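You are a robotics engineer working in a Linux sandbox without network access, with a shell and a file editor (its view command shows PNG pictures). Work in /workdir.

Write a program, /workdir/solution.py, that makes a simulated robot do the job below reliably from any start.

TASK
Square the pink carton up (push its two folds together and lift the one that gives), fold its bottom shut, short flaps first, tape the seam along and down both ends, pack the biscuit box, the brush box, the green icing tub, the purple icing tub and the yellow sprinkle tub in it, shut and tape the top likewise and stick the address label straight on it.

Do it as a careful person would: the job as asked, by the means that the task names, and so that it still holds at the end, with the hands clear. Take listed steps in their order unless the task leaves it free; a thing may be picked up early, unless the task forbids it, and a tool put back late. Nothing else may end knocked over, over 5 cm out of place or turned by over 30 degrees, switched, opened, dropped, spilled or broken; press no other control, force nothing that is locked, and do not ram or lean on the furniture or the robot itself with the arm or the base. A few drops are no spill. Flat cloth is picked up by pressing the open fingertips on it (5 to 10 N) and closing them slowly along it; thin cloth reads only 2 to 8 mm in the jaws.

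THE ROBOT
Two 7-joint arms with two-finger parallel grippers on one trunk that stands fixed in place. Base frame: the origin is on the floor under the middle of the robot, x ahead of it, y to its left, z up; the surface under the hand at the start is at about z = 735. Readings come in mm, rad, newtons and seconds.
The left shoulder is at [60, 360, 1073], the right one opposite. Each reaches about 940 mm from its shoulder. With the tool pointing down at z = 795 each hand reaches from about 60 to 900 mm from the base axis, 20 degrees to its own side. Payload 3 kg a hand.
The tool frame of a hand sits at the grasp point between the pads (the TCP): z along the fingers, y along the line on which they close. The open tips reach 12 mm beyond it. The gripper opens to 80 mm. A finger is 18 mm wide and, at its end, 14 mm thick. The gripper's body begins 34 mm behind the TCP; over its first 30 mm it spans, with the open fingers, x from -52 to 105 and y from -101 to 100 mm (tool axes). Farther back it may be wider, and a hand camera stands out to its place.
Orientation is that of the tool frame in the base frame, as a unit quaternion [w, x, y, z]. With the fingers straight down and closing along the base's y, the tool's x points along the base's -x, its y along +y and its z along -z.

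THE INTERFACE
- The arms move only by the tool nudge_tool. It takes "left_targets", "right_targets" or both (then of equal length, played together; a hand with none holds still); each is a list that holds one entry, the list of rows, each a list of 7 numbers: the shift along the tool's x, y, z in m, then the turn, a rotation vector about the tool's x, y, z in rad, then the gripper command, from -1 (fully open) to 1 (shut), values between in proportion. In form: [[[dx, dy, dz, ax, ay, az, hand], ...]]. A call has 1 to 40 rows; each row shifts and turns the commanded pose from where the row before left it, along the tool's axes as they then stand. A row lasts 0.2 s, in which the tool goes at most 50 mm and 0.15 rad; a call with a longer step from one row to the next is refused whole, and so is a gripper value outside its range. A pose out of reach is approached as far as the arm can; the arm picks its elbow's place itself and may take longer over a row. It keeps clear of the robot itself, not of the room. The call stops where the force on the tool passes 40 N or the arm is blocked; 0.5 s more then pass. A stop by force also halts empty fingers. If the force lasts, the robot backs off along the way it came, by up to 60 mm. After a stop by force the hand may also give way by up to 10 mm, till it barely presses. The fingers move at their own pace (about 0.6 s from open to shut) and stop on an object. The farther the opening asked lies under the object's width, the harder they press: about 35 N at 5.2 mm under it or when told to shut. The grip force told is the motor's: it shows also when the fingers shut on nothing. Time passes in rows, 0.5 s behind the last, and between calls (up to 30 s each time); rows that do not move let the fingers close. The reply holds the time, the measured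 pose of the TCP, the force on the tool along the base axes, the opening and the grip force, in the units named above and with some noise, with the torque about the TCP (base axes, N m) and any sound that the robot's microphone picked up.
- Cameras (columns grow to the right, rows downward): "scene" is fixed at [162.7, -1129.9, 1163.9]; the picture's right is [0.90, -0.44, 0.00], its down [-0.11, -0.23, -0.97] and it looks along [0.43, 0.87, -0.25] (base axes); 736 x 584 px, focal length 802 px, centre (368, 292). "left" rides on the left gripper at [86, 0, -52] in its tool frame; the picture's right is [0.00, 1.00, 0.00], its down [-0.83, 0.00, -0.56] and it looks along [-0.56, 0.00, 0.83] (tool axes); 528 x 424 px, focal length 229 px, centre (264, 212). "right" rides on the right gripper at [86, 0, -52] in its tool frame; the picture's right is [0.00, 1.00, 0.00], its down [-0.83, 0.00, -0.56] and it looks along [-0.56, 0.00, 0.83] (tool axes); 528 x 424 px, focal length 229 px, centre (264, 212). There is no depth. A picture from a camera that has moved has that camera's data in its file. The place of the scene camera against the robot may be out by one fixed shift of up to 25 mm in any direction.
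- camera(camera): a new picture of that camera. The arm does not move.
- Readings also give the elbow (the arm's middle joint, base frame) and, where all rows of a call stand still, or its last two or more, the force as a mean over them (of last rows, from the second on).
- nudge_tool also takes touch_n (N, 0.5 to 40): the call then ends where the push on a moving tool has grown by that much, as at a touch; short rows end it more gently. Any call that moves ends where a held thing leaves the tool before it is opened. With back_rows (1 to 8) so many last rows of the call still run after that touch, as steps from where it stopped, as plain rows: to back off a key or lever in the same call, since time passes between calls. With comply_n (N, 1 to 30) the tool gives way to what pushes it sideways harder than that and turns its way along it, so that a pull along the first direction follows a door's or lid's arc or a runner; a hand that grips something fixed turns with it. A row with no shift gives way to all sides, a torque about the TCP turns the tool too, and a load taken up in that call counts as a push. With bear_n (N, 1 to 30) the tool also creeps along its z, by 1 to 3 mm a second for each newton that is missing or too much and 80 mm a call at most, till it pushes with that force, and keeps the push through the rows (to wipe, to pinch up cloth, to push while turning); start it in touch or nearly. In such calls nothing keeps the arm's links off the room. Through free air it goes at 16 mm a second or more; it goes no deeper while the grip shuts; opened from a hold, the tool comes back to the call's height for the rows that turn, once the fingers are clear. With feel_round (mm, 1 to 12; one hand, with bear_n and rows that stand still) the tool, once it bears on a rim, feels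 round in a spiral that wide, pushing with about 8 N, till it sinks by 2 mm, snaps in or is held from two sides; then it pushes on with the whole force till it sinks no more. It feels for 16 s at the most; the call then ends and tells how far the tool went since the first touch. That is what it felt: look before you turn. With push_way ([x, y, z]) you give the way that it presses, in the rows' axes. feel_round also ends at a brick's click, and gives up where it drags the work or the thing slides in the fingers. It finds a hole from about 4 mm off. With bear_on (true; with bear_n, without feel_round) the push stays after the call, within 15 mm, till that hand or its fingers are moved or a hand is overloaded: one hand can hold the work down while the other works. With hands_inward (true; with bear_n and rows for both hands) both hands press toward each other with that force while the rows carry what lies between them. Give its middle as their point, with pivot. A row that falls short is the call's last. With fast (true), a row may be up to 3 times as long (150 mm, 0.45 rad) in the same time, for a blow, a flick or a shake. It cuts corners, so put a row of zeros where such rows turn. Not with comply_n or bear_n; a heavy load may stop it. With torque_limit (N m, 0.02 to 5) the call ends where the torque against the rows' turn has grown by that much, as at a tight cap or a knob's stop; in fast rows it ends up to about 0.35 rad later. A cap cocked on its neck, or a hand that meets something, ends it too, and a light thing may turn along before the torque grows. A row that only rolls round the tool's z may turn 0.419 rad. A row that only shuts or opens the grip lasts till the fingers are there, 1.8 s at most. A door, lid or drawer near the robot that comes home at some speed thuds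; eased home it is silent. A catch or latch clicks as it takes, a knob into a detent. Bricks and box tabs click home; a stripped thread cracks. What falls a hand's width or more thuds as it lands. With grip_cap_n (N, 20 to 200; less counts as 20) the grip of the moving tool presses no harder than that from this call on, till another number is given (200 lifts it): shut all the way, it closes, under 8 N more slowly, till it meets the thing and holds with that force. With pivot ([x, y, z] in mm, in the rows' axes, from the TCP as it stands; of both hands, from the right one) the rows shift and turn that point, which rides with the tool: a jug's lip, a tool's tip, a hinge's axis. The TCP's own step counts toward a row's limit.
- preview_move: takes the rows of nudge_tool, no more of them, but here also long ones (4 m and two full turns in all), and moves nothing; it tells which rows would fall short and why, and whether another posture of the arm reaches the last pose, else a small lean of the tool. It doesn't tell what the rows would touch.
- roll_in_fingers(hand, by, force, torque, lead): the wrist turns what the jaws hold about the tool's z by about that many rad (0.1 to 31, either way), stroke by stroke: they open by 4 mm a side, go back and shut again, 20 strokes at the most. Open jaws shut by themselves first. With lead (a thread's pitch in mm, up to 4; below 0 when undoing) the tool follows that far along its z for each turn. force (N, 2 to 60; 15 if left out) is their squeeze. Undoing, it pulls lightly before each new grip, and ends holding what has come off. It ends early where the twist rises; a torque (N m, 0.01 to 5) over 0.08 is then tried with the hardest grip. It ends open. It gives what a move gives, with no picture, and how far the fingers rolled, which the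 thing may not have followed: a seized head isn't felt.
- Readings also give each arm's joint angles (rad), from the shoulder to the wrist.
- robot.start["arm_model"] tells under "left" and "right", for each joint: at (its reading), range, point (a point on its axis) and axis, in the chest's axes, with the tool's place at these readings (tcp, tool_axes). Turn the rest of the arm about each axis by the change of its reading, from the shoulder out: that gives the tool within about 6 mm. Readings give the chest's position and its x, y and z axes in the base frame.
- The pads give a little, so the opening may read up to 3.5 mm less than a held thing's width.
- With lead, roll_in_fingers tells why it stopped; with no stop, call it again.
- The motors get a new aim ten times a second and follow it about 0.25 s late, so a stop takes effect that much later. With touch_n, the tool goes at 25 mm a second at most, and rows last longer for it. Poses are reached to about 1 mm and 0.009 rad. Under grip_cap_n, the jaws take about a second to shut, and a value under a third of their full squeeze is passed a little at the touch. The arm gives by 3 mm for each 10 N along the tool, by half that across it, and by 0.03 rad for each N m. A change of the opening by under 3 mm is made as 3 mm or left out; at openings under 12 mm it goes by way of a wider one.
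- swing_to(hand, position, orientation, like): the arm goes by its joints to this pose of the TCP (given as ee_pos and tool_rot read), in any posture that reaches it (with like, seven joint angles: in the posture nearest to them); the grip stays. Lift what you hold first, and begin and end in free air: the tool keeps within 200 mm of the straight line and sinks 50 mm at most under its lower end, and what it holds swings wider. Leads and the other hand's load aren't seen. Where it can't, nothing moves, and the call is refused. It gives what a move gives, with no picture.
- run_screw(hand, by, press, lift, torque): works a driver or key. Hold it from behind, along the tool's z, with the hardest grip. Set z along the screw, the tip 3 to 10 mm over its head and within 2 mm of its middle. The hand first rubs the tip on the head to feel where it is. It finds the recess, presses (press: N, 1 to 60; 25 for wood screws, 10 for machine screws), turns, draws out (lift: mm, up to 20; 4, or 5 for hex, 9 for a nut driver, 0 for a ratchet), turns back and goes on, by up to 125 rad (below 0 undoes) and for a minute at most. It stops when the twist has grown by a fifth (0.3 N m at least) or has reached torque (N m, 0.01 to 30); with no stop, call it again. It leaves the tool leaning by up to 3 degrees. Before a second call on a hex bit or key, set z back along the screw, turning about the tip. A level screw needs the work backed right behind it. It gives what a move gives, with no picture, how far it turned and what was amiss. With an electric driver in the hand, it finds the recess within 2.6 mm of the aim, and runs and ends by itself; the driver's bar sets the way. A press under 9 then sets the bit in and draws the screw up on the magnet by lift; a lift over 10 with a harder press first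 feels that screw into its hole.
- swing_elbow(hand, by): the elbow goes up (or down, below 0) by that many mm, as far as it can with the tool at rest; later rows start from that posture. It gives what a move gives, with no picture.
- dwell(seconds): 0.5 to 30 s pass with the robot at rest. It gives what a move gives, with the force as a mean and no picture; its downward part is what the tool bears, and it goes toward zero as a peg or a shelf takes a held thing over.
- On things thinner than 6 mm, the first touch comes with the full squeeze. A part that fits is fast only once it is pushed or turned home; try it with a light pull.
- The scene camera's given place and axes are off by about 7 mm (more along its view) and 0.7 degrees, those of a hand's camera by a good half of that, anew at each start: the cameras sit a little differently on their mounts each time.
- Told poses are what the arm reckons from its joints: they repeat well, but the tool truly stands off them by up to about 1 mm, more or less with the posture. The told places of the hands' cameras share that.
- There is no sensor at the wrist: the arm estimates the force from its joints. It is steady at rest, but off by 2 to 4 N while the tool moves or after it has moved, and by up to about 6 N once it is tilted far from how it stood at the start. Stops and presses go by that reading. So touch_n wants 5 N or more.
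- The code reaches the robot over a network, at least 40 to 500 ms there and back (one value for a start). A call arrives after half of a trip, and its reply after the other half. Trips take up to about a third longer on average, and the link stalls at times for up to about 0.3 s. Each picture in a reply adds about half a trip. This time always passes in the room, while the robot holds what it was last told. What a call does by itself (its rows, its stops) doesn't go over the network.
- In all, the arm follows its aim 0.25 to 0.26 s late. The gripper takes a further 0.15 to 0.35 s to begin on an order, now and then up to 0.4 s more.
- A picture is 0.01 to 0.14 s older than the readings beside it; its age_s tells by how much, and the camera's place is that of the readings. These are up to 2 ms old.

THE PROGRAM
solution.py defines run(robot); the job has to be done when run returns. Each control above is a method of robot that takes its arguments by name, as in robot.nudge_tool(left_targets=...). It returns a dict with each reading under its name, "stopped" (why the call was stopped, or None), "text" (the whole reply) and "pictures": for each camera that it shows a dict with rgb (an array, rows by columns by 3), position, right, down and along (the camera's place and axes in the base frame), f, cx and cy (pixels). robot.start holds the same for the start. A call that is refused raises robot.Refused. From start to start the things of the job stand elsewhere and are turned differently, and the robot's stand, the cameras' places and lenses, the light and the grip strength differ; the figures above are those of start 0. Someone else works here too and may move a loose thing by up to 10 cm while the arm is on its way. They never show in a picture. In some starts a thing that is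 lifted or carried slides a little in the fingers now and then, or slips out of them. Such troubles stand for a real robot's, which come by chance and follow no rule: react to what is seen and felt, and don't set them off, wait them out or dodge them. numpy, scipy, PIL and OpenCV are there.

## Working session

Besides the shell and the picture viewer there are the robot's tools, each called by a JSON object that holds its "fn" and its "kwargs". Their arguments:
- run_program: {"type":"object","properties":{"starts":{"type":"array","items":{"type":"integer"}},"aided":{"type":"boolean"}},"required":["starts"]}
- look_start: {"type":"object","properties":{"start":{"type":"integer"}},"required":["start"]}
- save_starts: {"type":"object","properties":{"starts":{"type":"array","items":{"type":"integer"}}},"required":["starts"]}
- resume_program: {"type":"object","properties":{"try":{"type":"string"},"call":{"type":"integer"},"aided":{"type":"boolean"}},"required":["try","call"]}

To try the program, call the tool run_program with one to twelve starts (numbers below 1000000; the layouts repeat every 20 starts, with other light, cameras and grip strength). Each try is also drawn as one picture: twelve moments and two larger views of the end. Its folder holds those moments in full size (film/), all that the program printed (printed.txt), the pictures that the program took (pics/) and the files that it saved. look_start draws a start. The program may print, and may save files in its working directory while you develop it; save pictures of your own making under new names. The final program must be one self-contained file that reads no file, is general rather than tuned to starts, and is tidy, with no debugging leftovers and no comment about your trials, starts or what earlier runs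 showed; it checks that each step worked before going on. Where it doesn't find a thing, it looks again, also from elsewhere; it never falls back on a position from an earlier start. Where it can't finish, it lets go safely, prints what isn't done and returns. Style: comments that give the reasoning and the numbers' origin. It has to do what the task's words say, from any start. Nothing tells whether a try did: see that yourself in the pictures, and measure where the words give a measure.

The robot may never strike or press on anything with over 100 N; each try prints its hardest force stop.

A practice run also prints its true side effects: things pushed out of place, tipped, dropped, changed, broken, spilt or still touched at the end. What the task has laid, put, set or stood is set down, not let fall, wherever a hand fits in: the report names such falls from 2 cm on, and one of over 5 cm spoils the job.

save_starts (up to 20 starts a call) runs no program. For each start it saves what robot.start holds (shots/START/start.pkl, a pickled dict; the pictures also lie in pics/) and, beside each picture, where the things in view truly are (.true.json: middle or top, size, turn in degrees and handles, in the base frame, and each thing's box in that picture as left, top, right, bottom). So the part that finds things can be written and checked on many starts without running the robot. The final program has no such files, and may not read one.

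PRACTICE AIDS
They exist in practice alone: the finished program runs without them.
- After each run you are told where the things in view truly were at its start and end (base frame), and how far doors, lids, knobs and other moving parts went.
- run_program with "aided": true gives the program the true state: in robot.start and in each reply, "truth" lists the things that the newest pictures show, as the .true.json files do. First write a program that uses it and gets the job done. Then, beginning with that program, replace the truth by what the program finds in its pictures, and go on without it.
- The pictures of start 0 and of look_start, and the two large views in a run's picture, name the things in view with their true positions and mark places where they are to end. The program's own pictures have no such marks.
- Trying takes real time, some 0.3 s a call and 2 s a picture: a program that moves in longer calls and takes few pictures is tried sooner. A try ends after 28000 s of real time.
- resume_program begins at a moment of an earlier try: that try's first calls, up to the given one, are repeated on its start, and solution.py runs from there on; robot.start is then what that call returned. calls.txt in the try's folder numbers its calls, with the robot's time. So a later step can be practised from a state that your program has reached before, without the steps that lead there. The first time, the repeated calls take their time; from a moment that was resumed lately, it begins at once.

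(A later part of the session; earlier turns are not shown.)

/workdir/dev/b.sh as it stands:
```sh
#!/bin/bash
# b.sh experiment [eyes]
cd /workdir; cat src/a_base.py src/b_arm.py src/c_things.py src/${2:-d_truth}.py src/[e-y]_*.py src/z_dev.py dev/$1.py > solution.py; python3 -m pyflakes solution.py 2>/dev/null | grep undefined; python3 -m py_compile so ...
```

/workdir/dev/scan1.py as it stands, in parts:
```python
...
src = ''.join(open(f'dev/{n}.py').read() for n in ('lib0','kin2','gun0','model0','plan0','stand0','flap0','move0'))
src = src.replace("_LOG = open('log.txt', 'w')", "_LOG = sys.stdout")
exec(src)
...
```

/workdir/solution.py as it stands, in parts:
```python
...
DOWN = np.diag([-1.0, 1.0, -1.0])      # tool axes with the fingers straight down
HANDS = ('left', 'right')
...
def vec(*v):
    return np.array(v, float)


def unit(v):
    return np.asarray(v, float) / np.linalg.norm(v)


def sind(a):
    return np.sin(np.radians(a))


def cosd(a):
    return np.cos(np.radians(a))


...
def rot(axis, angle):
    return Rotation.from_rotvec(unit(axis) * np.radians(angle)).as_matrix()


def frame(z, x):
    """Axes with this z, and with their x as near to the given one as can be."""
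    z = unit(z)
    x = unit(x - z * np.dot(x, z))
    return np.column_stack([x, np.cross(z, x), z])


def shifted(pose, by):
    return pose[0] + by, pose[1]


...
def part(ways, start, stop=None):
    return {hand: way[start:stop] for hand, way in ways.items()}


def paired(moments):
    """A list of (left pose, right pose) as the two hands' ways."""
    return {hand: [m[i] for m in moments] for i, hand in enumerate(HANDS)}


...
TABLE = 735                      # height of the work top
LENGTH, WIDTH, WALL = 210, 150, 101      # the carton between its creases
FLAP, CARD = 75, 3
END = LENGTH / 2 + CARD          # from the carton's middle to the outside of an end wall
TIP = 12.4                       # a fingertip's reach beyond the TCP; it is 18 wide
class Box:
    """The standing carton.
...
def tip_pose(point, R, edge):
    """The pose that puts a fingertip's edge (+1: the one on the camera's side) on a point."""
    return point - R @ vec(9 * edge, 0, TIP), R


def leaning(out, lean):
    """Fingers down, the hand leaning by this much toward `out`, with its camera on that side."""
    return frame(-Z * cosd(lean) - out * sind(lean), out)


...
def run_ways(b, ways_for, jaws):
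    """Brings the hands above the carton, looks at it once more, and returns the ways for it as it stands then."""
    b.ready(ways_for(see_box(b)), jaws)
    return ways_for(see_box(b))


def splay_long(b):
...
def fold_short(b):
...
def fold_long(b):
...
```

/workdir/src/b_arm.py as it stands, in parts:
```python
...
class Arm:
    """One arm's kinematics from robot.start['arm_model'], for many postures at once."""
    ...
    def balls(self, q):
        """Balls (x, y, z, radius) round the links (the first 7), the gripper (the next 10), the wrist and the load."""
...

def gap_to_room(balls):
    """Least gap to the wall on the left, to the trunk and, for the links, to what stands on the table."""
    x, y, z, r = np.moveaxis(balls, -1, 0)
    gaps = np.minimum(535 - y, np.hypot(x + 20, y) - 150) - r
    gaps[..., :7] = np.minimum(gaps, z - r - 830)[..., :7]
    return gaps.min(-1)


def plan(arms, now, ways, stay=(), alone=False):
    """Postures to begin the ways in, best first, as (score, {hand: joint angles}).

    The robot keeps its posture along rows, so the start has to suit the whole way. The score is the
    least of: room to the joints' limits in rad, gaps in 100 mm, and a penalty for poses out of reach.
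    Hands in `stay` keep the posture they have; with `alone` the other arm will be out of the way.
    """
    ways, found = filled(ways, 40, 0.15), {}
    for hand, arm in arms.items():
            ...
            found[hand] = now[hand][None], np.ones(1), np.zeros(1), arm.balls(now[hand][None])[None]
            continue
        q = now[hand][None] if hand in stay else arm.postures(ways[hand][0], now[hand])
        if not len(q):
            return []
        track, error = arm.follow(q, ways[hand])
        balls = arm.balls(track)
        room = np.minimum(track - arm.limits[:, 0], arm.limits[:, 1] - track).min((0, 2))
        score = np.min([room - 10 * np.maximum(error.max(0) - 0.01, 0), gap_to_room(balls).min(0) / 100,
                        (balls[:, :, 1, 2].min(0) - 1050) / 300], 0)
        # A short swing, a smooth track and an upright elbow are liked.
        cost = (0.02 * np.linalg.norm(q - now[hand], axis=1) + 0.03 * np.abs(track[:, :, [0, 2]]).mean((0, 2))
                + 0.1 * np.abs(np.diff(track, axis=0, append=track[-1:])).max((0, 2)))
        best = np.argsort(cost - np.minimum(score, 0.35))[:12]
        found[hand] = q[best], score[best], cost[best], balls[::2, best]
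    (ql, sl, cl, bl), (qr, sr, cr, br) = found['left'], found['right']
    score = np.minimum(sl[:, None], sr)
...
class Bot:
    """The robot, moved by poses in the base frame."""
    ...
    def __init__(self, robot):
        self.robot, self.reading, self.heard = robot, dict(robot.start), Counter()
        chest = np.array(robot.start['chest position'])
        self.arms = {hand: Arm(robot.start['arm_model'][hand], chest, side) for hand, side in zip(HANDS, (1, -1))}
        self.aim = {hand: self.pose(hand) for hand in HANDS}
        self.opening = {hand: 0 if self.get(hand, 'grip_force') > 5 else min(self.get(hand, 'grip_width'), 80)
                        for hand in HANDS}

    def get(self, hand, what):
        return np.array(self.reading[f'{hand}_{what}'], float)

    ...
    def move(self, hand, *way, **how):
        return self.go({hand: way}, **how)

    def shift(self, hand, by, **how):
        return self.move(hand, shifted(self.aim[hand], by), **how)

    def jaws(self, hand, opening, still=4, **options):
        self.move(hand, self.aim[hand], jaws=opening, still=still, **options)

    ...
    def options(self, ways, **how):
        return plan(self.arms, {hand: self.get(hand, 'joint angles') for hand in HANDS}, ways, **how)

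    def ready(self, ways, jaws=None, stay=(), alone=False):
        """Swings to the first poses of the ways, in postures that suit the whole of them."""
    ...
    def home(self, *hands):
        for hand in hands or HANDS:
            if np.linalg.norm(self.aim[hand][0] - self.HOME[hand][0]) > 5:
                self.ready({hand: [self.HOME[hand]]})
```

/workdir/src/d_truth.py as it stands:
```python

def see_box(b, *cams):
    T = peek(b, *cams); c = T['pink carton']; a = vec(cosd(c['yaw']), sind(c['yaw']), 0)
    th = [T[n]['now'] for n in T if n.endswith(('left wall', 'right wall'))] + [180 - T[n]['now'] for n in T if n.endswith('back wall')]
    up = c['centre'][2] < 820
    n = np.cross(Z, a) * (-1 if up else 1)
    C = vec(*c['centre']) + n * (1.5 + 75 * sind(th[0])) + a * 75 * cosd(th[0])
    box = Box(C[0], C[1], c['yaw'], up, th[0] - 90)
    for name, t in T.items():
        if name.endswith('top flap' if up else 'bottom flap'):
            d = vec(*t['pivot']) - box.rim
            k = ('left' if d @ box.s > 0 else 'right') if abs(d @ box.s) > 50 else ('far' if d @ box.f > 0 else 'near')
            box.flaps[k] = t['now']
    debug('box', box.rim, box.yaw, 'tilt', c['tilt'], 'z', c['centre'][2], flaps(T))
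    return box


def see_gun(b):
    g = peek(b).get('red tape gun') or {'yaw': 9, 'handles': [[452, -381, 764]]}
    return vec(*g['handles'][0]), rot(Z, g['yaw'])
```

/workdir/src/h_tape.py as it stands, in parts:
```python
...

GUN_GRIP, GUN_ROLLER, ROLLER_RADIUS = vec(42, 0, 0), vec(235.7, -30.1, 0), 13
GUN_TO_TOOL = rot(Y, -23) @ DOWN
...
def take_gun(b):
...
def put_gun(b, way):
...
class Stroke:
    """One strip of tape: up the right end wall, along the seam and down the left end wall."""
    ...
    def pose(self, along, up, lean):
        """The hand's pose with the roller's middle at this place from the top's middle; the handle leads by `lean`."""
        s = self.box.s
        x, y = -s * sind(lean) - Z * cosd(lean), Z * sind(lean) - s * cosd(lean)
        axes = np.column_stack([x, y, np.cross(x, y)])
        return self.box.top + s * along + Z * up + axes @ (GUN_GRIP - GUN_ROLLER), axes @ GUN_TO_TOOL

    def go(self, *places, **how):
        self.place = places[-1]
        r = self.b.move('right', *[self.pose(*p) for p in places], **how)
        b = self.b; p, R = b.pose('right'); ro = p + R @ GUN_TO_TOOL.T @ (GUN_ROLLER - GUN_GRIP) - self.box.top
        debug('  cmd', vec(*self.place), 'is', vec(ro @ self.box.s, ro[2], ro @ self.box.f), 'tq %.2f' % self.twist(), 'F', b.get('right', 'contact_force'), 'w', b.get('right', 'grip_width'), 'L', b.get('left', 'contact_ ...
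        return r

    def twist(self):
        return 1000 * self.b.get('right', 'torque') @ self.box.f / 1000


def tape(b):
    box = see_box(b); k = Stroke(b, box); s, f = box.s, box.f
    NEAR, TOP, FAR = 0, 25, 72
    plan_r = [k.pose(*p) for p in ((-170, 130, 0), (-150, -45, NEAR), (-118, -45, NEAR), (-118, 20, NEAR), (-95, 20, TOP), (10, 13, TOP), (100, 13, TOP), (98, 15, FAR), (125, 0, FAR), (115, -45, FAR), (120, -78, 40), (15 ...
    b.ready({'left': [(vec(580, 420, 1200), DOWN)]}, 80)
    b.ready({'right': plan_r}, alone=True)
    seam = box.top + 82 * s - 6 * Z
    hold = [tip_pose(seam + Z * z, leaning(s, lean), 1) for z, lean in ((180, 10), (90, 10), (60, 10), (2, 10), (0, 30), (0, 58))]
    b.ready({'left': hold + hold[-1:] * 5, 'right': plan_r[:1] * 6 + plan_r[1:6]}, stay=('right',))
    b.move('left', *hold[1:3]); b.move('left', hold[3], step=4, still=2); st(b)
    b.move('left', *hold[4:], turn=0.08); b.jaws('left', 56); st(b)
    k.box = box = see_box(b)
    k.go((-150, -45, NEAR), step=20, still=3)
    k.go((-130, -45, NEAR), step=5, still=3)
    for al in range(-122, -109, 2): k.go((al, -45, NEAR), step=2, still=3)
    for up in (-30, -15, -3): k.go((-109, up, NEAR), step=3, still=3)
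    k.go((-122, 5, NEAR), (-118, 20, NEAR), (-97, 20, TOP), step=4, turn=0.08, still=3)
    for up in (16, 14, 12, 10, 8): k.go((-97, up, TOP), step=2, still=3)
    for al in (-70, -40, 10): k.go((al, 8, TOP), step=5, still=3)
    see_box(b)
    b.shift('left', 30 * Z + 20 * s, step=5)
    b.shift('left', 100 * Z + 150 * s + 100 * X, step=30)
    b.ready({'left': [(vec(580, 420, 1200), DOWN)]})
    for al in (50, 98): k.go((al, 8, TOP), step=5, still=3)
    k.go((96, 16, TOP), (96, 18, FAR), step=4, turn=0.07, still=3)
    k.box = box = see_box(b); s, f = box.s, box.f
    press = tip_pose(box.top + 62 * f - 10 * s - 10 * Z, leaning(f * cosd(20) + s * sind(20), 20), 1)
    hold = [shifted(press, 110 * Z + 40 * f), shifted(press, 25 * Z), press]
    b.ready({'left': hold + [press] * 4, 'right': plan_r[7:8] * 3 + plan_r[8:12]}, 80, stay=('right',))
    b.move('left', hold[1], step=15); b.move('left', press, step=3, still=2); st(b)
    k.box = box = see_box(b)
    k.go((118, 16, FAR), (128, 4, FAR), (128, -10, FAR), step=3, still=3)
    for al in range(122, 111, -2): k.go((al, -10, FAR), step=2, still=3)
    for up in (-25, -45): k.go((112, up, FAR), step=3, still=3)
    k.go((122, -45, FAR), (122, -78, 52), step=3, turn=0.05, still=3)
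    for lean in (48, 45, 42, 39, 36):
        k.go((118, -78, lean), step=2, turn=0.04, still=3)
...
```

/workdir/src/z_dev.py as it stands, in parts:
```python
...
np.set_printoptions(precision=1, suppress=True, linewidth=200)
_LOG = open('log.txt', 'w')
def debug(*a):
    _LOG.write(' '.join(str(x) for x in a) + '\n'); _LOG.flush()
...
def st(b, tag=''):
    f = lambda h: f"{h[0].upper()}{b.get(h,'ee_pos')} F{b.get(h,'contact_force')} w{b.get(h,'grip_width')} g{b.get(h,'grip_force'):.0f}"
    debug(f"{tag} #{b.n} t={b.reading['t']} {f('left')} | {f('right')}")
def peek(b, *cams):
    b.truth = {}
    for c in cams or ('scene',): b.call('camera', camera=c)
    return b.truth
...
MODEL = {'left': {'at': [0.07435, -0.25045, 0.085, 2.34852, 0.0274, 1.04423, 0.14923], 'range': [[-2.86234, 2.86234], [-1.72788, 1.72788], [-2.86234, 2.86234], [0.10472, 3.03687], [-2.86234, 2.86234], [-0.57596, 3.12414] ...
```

View /workdir/v/m.png

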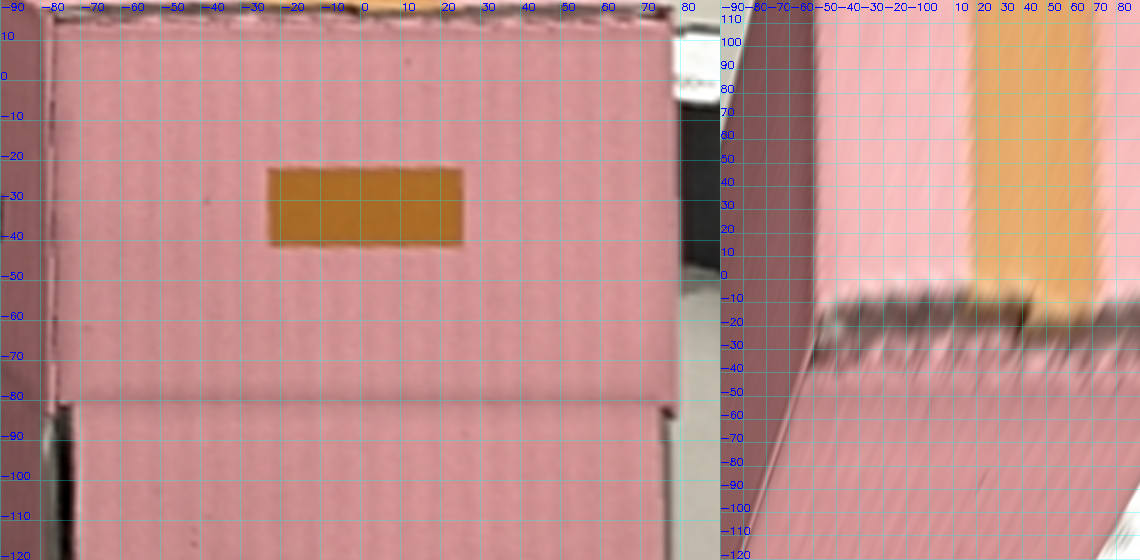

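```bash
cd /workdir/src; python3 - <<'E'
import re
s=open('b_arm.py').read()
old=s[s.index('def gap_to_room'):s.index('def plan(')]
new='''def gap_to_blocks(balls, blocks):
    """Least gap to the work top and to blocks that stand on it (x, y, yaw, half length, half width, top)."""
    x, y, z, r = np.moveaxis(balls, -1, 0)
    gaps = z - TABLE
    for bx, by, yaw, length, width, top in blocks:
        along, across = (x - bx) * cosd(yaw) + (y - by) * sind(yaw), (y - by) * cosd(yaw) - (x - bx) * sind(yaw)
        outside = np.maximum([np.abs(along) - length, np.abs(across) - width, z - top], 0)
        gaps = np.minimum(gaps, np.linalg.norm(outside, axis=0))
    return (gaps - r).min(-1)


def hand_balls(way):
    return np.array([np.c_[p + Arm.HAND[:, :3] @ R.T, Arm.HAND[:, 3]] for p, R in way]).reshape(-1, 4)


def gap_to_room(balls, blocks):
    """Least gap to the wall on the left, to the trunk and, for the links, to what stands on the work top."""
    x, y, _, r = np.moveaxis(balls, -1, 0)
    return np.minimum((np.minimum(535 - y, np.hypot(x + 20, y) - 150) - r).min(-1), gap_to_blocks(balls[..., :7, :], blocks))


'''
s=s.replace(old,new)
s=s.replace('def plan(arms, now, ways, stay=(), alone=False):','def plan(arms, now, ways, blocks, stay=(), alone=False):').replace('gap_to_room(balls).min(0)','gap_to_room(balls, blocks).min(0)')
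s=s.replace("for hand in HANDS}, ways, **how)","for hand in HANDS}, ways,\n                    list(self.blocks.values()), **how)")
s=s.replace("        self.aim = {hand: self.pose(hand) for hand in HANDS}\n","        self.aim = {hand: self.pose(hand) for hand in HANDS}\n        self.blocks = {}                               # what stands about, by name\n")
open('b_arm.py','w').write(s)
E
cat >> d_truth.py <<'E'

def see_clutter(b):
    T = peek(b, 'scene', 'left', 'right')
    for name, t in T.items():
        if name.endswith(('tub', 'box', 'gun')):
            b.blocks[name] = (*t['centre'][:2], t['yaw'], t['size'][0] / 2, t['size'][1] / 2, t['foot_top_z'][1])
        if name == 'address label':
            b.blocks['feeder'] = (t['centre'][0] - 14 * sind(t['yaw']), t['centre'][1] + 14 * cosd(t['yaw']), t['yaw'], 60, 71, 810)
    debug(b.blocks)

E
cat > g_carry.py <<'E'

# ---------------------------------------------------------------- moving the standing carton

def footprint(box):
    """Balls along the foot of the carton's walls."""
    corners = [box.rim * vec(1, 1, 0) + (TABLE + 15) * Z + END * i * box.s + 78 * j * box.f
               for i, j in ((1, 1), (1, -1), (-1, -1), (-1, 1), (1, 1))]
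    return np.array([[*(p + (q - p) * k), 0] for p, q in zip(corners, corners[1:]) for k in np.arange(0, 1, 0.1)])


def pinch(box, rise, skew):
    """Each hand on an upright short flap, 45 mm to either side of the seam so that the two pass each other."""
    R = rot(Z, box.yaw - 90 + skew) @ DOWN
    return [(box.rim + side * (LENGTH + CARD) / 2 * box.s + side * 45 * R[:, 0] + (FLAP - 22 + rise) * Z, R) for side in (1, -1)]


def set_at(b, goal):
    """Takes the open carton by its short flaps, squares it and stands it at the goal."""
    def ways_for(box):
        over = [shifted(pose, side * 70 * Y) for pose, side in zip(pinch(box, 90, box.skew), (1, -1))]
        moments = [over, pinch(box, 90, box.skew), pinch(box, 0, box.skew), pinch(box, 5, box.skew)]
        for k in (0.25, 0.5, 0.75, 1):
            x, y, _ = box.rim + (goal.rim - box.rim) * k
            moments.append(pinch(Box(x, y, box.yaw + (goal.yaw - box.yaw) * k, box.upright), 5, box.skew * (1 - k)))
        return paired(moments + [pinch(goal, 0, 0), pinch(goal, 90, 0)])

    ways = run_ways(b, ways_for, 40)
    b.go(part(ways, 1, 2))
    b.go(part(ways, 2, 3), step=10); st(b)
    b.go(part(ways, 2, 3), jaws=0, still=5); st(b); see_box(b)
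    b.go(part(ways, 3, 9), step=10, turn=0.06, still=2); st(b); see_box(b)
    b.go(part(ways, 8, 9), jaws=40, still=5)
    b.go(part(ways, 9), step=15); see_box(b)


def clasp(middle, roll, yaw, pitch, gap):
    """Both hands with their fingertips flat on the end walls, `gap` off them; at roll 0 the cameras are up.

    Only the tips' flat ends have grip on card, so the hands stay within 10 degrees of the walls' normal.
    """
    s = vec(cosd(yaw), sind(yaw), 0)
    poses = []
    for out in (s, -s):
        up = rot(s, roll) @ Z
        R = frame(-out * cosd(pitch) - up * sind(pitch), up)
        poses.append((middle + out * (END + gap + 9 * sind(abs(pitch))) - R[:, 2] * TIP, R))
    return poses


def turn_ways(box, goal, depth, way_round=1):
    """`depth` is the hands' distance from the taped face."""
    start, end = box.top - depth * Z, goal.rim * vec(1, 1, 0) + (TABLE + depth + 1) * Z
    high = [p * vec(1, 1, 0) + 965 * Z for p in (start, end)]
    roll = 180 * way_round
    moments = [clasp(start + 190 * Z, roll, box.yaw, -25, 50)] + [clasp(start, roll, box.yaw, -7, gap) for gap in (14, -5)]
    moments += [clasp(start + 15 * Z, roll, box.yaw, -7, -5), clasp(high[0], roll, box.yaw, -7, -5)]
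    moments += [clasp(high[0] + (high[1] - high[0]) * k, roll * (1 - k), box.yaw + (goal.yaw - box.yaw) * k, 14 * k - 7, -5)
                for k in np.linspace(0.1, 1, 10)]
    moments += [clasp(end + rise * Z, 0, goal.yaw, 7, gap) for rise, gap in ((12, -5), (0, -5), (0, 14))]
    return paired(moments + [clasp(end + 230 * Z, 0, goal.yaw, 25, 50)])


def turn_over(b, goal):
    box = see_box(b)
    for way_round in (1, -1):
        ways = turn_ways(box, goal, 75, way_round)
        debug(way_round, b.options(ways)[:1], [gap_to_blocks(hand_balls(ways[h]), b.blocks.values()) for h in HANDS])
    way_round = max((1, -1), key=lambda k: b.options(turn_ways(box, goal, 75, k))[0][0])
    ways = run_ways(b, lambda box: turn_ways(box, goal, 75, way_round), 80)
    b.go(part(ways, 0, 2), step=20)
    b.go(part(ways, 2, 3), step=3, still=2); st(b)
    b.go(part(ways, 3, 4), step=4, still=2); st(b); see_box(b)
    b.go(part(ways, 4, 5), step=15)
    b.go(part(ways, 5, 15), step=15, turn=0.1, still=2); st(b); debug(peek(b).get('pink carton'))
    b.go(part(ways, 15, 16), step=15)
    b.go(part(ways, 16, 17), step=3, still=2); st(b); debug(peek(b).get('pink carton'))
    b.go(part(ways, 17, 18), step=3)
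    b.go(part(ways, 18), step=20); see_box(b)

E
python3 - <<'E'
s=open('/workdir/src/h_tape.py').read()
s=s.replace("vec(42, 0, 0)","vec(50, 0, 0)")
s=s[:s.index('    def twist(self):')]+'''    def twist(self):
        return self.b.get('right', 'torque') @ self.box.f

    def press(self, way, step, most):
        """Presses the roller on by steps along `way` (along, up) till tape is heard to come off the roll."""
        self.b.heard.clear()
        for _ in range(int(most / step)):
            self.go(self.place + step * vec(*way, 0), step=step, still=2)
            if self.b.heard['rip']:
                return True
        return False


def tape(b):
    box = see_box(b); k = Stroke(b, box); s, f = box.s, box.f
    NEAR, TOP, FAR = 0, 10, 72
    plan_r = [k.pose(*p) for p in ((-170, 130, 0), (-150, -45, NEAR), (-118, -45, NEAR), (-118, 20, NEAR), (-95, 20, TOP), (10, 13, TOP), (100, 13, TOP), (98, 15, FAR), (125, 0, FAR), (115, -45, FAR), (120, -78, 40), (150, -60, 45), (150, 45, 35))]
    b.ready({'left': [(vec(580, 420, 1200), DOWN)]}, 80)
    b.ready({'right': plan_r}, alone=True)
    seam = box.top + 82 * s - 7 * Z
    hold = [tip_pose(seam + Z * z, leaning(s, lean), 1) for z, lean in ((180, 10), (90, 10), (60, 10), (2, 10), (0, 30), (0, 58))]
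    b.ready({'left': hold + hold[-1:] * 5, 'right': plan_r[:1] * 6 + plan_r[1:6]}, stay=('right',))
    b.move('left', *hold[1:3]); b.move('left', hold[3], step=4, still=2); st(b)
    b.move('left', *hold[4:], turn=0.08); b.jaws('left', 56); st(b)
    k.box = box = see_box(b)
    k.go((-150, -50, NEAR), step=20)
    k.go((-124, -50, NEAR), step=5, still=3)
    k.press((1, 0), 3, 21)
    for up in (-40, -30, -20, -10):
        k.go((k.place[0] + 1.5, up, NEAR), step=3, still=2)
    k.go((-126, -8, NEAR), (-124, 20, NEAR), (-100, 20, TOP), step=4, turn=0.08, still=3)
    k.press((0, -1), 1.5, 12)
    level = k.place[1] - 1
    for al in (-70, -40, 10): k.go((al, level, TOP), step=5, still=3)
    see_box(b)
    b.shift('left', 30 * Z + 20 * s, step=5)
    b.shift('left', 100 * Z + 150 * s + 100 * X, step=30)
    b.ready({'left': [(vec(580, 420, 1200), DOWN)]})
    for al in (50, 104): k.go((al, level, TOP), step=5, still=3)
    k.go((100, 18, TOP), (98, 20, FAR), step=4, turn=0.07, still=3)
    k.box = box = see_box(b); s, f = box.s, box.f
    press = tip_pose(box.top + 62 * f - 10 * s - 10 * Z, leaning(f * cosd(20) + s * sind(20), 20), 1)
    hold = [shifted(press, 110 * Z + 40 * f), shifted(press, 25 * Z), press]
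    b.ready({'left': hold + [press] * 4, 'right': plan_r[7:8] * 3 + plan_r[8:12]}, 80, stay=('right',))
    b.move('left', hold[1], step=15); b.move('left', press, step=3, still=2); st(b)
    k.box = box = see_box(b)
    k.go((118, 18, FAR), (128, 4, FAR), (128, -9, FAR), step=3, still=3)
    k.press((-1, 0), 2, 18)
    wall = k.place[0]
    for up in (-18, -28, -38, -48): k.go((k.place[0] - 1.5, up, FAR), step=3, still=3)
    b.heard.clear()
    k.go((wall + 4, -48, FAR), (wall + 4, -80, 52), step=3, turn=0.05, still=3)
    for lean in (48, 45, 42, 39, 36):
        k.go((wall + 2, -80, lean), step=2, turn=0.04, still=3)
        if b.heard['snap']: break
    k.go((150, -60, 45), step=3, still=3); see_box(b)
    b.move('left', hold[0], step=15); b.ready({'left': [(vec(580, 420, 1200), DOWN)]})
    k.go((150, 45, 35), (100, 80, 25), (-190, 130, 0), step=20)

'''
s=s.replace("self.place = places[-1]","self.place = np.array(places[-1], float)")
open('/workdir/src/h_tape.py','w').write(s)
E
cat >> z_dev.py <<'E'
CAM_P = vec(86, 0, -52)
CAM_AX = np.column_stack([vec(0, 1, 0), unit([-0.8265, 0, -0.563]), unit([-0.563, 0, 0.8265])])
def cam_pose(eye, target, right):
    al = unit(np.asarray(target, float) - eye); r = unit(np.asarray(right, float) - al * np.dot(right, al))
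    R = np.column_stack([r, np.cross(al, r), al]) @ CAM_AX.T
    return np.asarray(eye, float) - R @ CAM_P, R
def far_pic(b):
    box = see_box(b)
    b.ready({'left': [cam_pose(box.top + box.s * 300 + Z * 100, box.top + box.s * 100 - Z * 30, -box.f)]}); peek(b, 'left')
E
cat > ../dev/e20.py <<'E'
def run(robot):
    b = Bot(robot); see_clutter(b)
    set_at(b, Box(490, -40, 90, False))
    splay_long(b); fold_short(b); fold_long(b); b.home()
    way = take_gun(b); tape(b); put_gun(b, way); b.home(); far_pic(b); b.home()
    turn_over(b, Box(490, -40, 90, True)); b.home(); see_box(b)
E
cd ..; dev/b.sh e20; cat > dev/off2.py <<'E'
import sys,time
src=open('/workdir/solution.py').read().replace("_LOG = open('log.txt', 'w')","_LOG = sys.stdout")
exec(src)
arms={k:Arm(MODEL[k],vec(0,0,1073),sd) for k,sd in zip(HANDS,(1,-1))}
NOW={'left': vec(0.27, -0.4, -0.07, 2.36, -0.03, 1.18, 0.22), 'right': vec(0.06, -0.4, 0.11, 2.36, 0.05, 1.18, 0.15)}
E
python3 - <<'E'
exec(open('/workdir/dev/off2.py').read())
for x in (400,450,490,590):
  for y in (-80,-40,0):
    for wr in (1,-1):
        w=turn_ways(Box(max(x,450),-40,90,False),Box(x,y,90,True),75,wr)
        o=plan(arms,NOW,w,[]); debug(x,y,wr,'%.2f'%o[0][0],o[0][1],gap_to_blocks(hand_balls(w['left']),[]))
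E
```

```text
400 -80 1 -10.51 {'left': array([-1.5,  1.2,  1.7,  2.7, -0.2,  0.4, -1.3]), 'right': array([ 1.4, -1.3, -1.5,  2.7, -0.3,  0.6, -1.3])} 6.9894166741378285
400 -80 -1 0.27 {'left': array([ 0.2, -0.2, -0. ,  2.6,  1.4,  1.1, -2.3]), 'right': array([-0.2, -0.2,  0.1,  2.6,  1.2,  1.3, -2.4])} 6.9894166741378285
400 -40 1 -9.69 {'left': array([-1.5,  1.2,  1.7,  2.7, -0.2,  0.4, -1.3]), 'right': array([ 1.4, -1.3, -1.5,  2.7, -0.3,  0.6, -1.3])} 6.9894166741378285
400 -40 -1 0.25 {'left': array([ 0.2, -0.2, -0. ,  2.6,  1.4,  1.1, -2.3]), 'right': array([-0.2, -0.2,  0.1,  2.6,  1.2,  1.3, -2.4])} 6.9894166741378285
400 0 1 -8.63 {'left': array([ 1.6, -1.3, -1.5,  2.7, -0.5,  0.4, -1.1]), 'right': array([ 1.4, -1.3, -1.5,  2.7, -0.3,  0.6, -1.3])} 6.9894166741378285
400 0 -1 0.25 {'left': array([-0. , -0.2,  0.2,  2.6,  1.4,  1.2, -2.3]), 'right': array([ 0. , -0.2, -0.1,  2.6,  1.2,  1.3, -2.3])} 6.9894166741378285
450 -80 1 -9.81 {'left': array([-1.5,  1.2,  1.7,  2.7, -0.2,  0.4, -1.3]), 'right': array([ 1.4, -1.3, -1.5,  2.7, -0.3,  0.6, -1.3])} 6.9894166741378285
450 -80 -1 0.40 {'left': array([ 0.2, -0.2, -0. ,  2.6,  1.4,  1.1, -2.3]), 'right': array([ 0. , -0.2, -0.1,  2.6,  1.2,  1.3, -2.3])} 6.9894166741378285
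450 -40 1 -8.98 {'left': array([-1.5,  1.2,  1.7,  2.7, -0.2,  0.4, -1.3]), 'right': array([ 1.4, -1.3, -1.5,  2.7, -0.3,  0.6, -1.3])} 6.9894166741378285
450 -40 -1 0.40 {'left': array([ 0.2, -0.2, -0. ,  2.6,  1.4,  1.1, -2.3]), 'right': array([ 0. , -0.2, -0.1,  2.6,  1.2,  1.3, -2.3])} 6.9894166741378285
450 0 1 -7.96 {'left': array([ 1.6, -1.3, -1.5,  2.7, -0.5,  0.4, -1.1]), 'right': array([ 1.4, -1.3, -1.5,  2.7, -0.3,  0.6, -1.3])} 6.9894166741378285
450 0 -1 0.40 {'left': array([ 0.2, -0.2, -0. ,  2.6,  1.4,  1.1, -2.3]), 'right': array([ 0. , -0.2, -0.1,  2.6,  1.2,  1.3, -2.3])} 6.9894166741378285
490 -80 1 -9.17 {'left': array([-1.4,  1.2,  1.6,  2.6, -0.2,  0.4, -1.3]), 'right': array([ 1.5, -1.3, -1.5,  2.6, -0.3,  0.6, -1.3])} 6.9894166741378285
490 -80 -1 0.53 {'left': array([ 0.2, -0.1, -0. ,  2.5,  1.4,  1.1, -2.3]), 'right': array([ 0.1, -0.1, -0.2,  2.5,  1.2,  1.3, -2.3])} 6.9894166741378285
490 -40 1 -8.36 {'left': array([-1.4,  1.2,  1.6,  2.6, -0.2,  0.4, -1.3]), 'right': array([-1.7,  1.2,  1.6,  2.6, -0.2,  0.6, -1.4])} 6.9894166741378285
490 -40 -1 0.53 {'left': array([ 0.2, -0.1, -0. ,  2.5,  1.4,  1.1, -2.3]), 'right': array([ 0.1, -0.1, -0.2,  2.5,  1.2,  1.3, -2.3])} 6.9894166741378285
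490 0 1 -7.39 {'left': array([-1.4,  1.2,  1.6,  2.6, -0.2,  0.4, -1.3]), 'right': array([-1.7,  1.2,  1.6,  2.6, -0.2,  0.6, -1.4])} 6.9894166741378285
490 0 -1 0.53 {'left': array([ 0.2, -0.1, -0. ,  2.5,  1.4,  1.1, -2.3]), 'right': array([ 0.1, -0.1, -0.2,  2.5,  1.2,  1.3, -2.3])} 6.9894166741378285
590 -80 1 -7.42 {'left': array([-1.2,  1.2,  1.5,  2.3, -0.1,  0.5, -1.4]), 'right': array([-1.4,  1.2,  1.6,  2.3, -0.1,  0.7, -1.4])} 6.9894166741378285
590 -80 -1 0.62 {'left': array([ 0.1,  0.1,  0. ,  2.2,  1.3,  1.2, -2.2]), 'right': array([ 0. ,  0.1, -0.1,  2.2,  1.2,  1.3, -2.3])} 6.9894166741378285
590 -40 1 -6.72 {'left': array([-1.2,  1.2,  1.5,  2.3, -0.1,  0.5, -1.4]), 'right': array([-1.4,  1.2,  1.6,  2.3, -0.1,  0.7, -1.4])} 6.9894166741378285
590 -40 -1 0.63 {'left': array([ 0.1,  0.1,  0. ,  2.2,  1.3,  1.2, -2.2]), 'right': array([ 0. ,  0.1, -0.1,  2.2,  1.2,  1.3, -2.3])} 6.9894166741378285
590 0 1 -5.94 {'left': array([-1.2,  1.2,  1.5,  2.3, -0.1,  0.5, -1.4]), 'right': array([-1.4,  1.2,  1.6,  2.3, -0.1,  0.7, -1.4])} 6.9894166741378285
590 0 -1 0.64 {'left': array([ 0.1,  0.1,  0. ,  2.2,  1.3,  1.2, -2.2]), 'right': array([ 0. ,  0.1, -0.1,  2.2,  1.2,  1.3, -2.3])} 6.9894166741378285
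```

{"fn": "resume_program", "kwargs": {"try": "runs/020_start4", "call": 24, "aided": true}}

```text
start 4: the program ran to its end; ended at 419 s after 162 calls; force stops 0; side effects: none; picture: runs/050_start4/film.png
truly, at the start (base frame, mm): pink carton middle [505.0, 48.0, 737.0], turned -88.0 degrees; biscuit box middle [765.0, 119.0, 752.0], turned -30.0 degrees; pink carton inside top [460.0, 46.0, 813.0], turned -88.0 degrees; brush box middle [735.0, -85.0, 745.0], turned -105.0 degrees; green icing tub middle [747.0, -213.0, 753.0], turned -69.0 degrees; purple icing tub middle [537.0, 416.0, 753.0], turned -84.0 degrees; yellow sprinkle tub middle [409.0, 281.0, 753.0], turned -60.0 degrees; address label middle [744.0, 262.0, 810.0], turned -62.0 degrees; pink carton back top flap middle [600.0, -98.0, 746.0], turned to 0.0 degrees (shut 90.0, open 0.0); pink carton right top flap middle [597.0, -128.0, 739.0], turned to -0.0 degrees (shut 90.0, open 0.0); pink carton back wall middle [511.0, -102.0, 746.0], turned to 178.0 degrees (shut 90.0, open 0.0); pink carton right wall middle [513.0, -132.0, 739.0], turned to 2.0 degrees (shut 90.0, open 0.0); pink carton back bottom flap middle [423.0, -106.0, 746.0], turned to 0.0 degrees (shut 90.0, open 0.0); pink carton right bottom flap middle [428.0, -136.0, 739.0], turned to -0.0 degrees (shut 90.0, open 0.0); pink carton front top flap middle [594.0, 52.0, 737.0], turned to 0.0 degrees (shut 90.0, open 0.0); red tape gun middle [541.0, -348.0, 764.0], turned 9.0 degrees
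truly, at the end (base frame, mm): pink carton middle [570.0, -42.0, 825.0], turned -92.0 degrees; biscuit box middle [765.0, 119.0, 752.0], turned -30.0 degrees; pink carton inside top [493.0, -39.0, 780.0], turned -92.0 degrees; brush box middle [735.0, -85.0, 745.0], turned -105.0 degrees; green icing tub middle [747.0, -213.0, 753.0], turned -69.0 degrees; yellow sprinkle tub middle [409.0, 281.0, 753.0], turned -60.0 degrees; address label middle [744.0, 262.0, 810.0], turned -62.0 degrees; pink carton right top flap middle [489.0, -149.0, 910.0], turned to -0.0 degrees (shut 90.0, open 0.0); pink carton left top flap middle [497.0, 65.0, 910.0], turned to 0.0 degrees (shut 90.0, open 0.0); pink carton back top flap middle [417.0, -42.0, 914.0], turned to 1.2 degrees (shut 90.0, open 0.0); pink carton right wall middle [489.0, -149.0, 825.0], turned to 87.4 degrees (shut 90.0, open 0.0); pink carton front top flap middle [570.0, -42.0, 914.0], turned to -0.6 degrees (shut 90.0, open 0.0); red tape gun middle [547.0, -348.0, 764.0], turned 9.0 degrees; pink carton left wall middle [497.0, 65.0, 825.0], turned to 87.4 degrees (shut 90.0, open 0.0); pink carton right bottom flap middle [489.0, -111.0, 778.0], turned to 89.3 degrees (shut 90.0, open 0.0); pink carton back wall middle [416.0, -42.0, 825.0], turned to 92.6 degrees (shut 90.0, open 0.0)
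truly, parts that move: pink carton back top flap turns from 90 (shut) to 0 (open) degrees: 0 at the start, 0 to 2 on the way, 1.2 at the end; pink carton right top flap turns from 90 (shut) to 0 (open) degrees: -0 at the start, -0 to -0 on the way, -0 at the end; pink carton back wall turns from 90 (shut) to 0 (open) degrees: 178 at the start, 87.5 to 178 on the way, 92.6 at the end; pink carton right wall turns from 90 (shut) to 0 (open) degrees: 2 at the start, 2 to 92.5 on the way, 87.4 at the end; pink carton back bottom flap turns from 90 (shut) to 0 (open) degrees: 0 at the start, -90.5 to 90.4 on the way, 60.1 at the end; pink carton right bottom flap turns from 90 (shut) to 0 (open) degrees: -0 at the start, -0 to 152.4 on the way, 89.3 at the end; pink carton front top flap turns from 90 (shut) to 0 (open) degrees: 0 at the start, -0.7 to 0.8 on the way, -0.6 at the end; pink carton left bottom flap turns from 90 (shut) to 0 (open) degrees: 0 at the start, 0 to 152 on the way, 89.2 at the end
```

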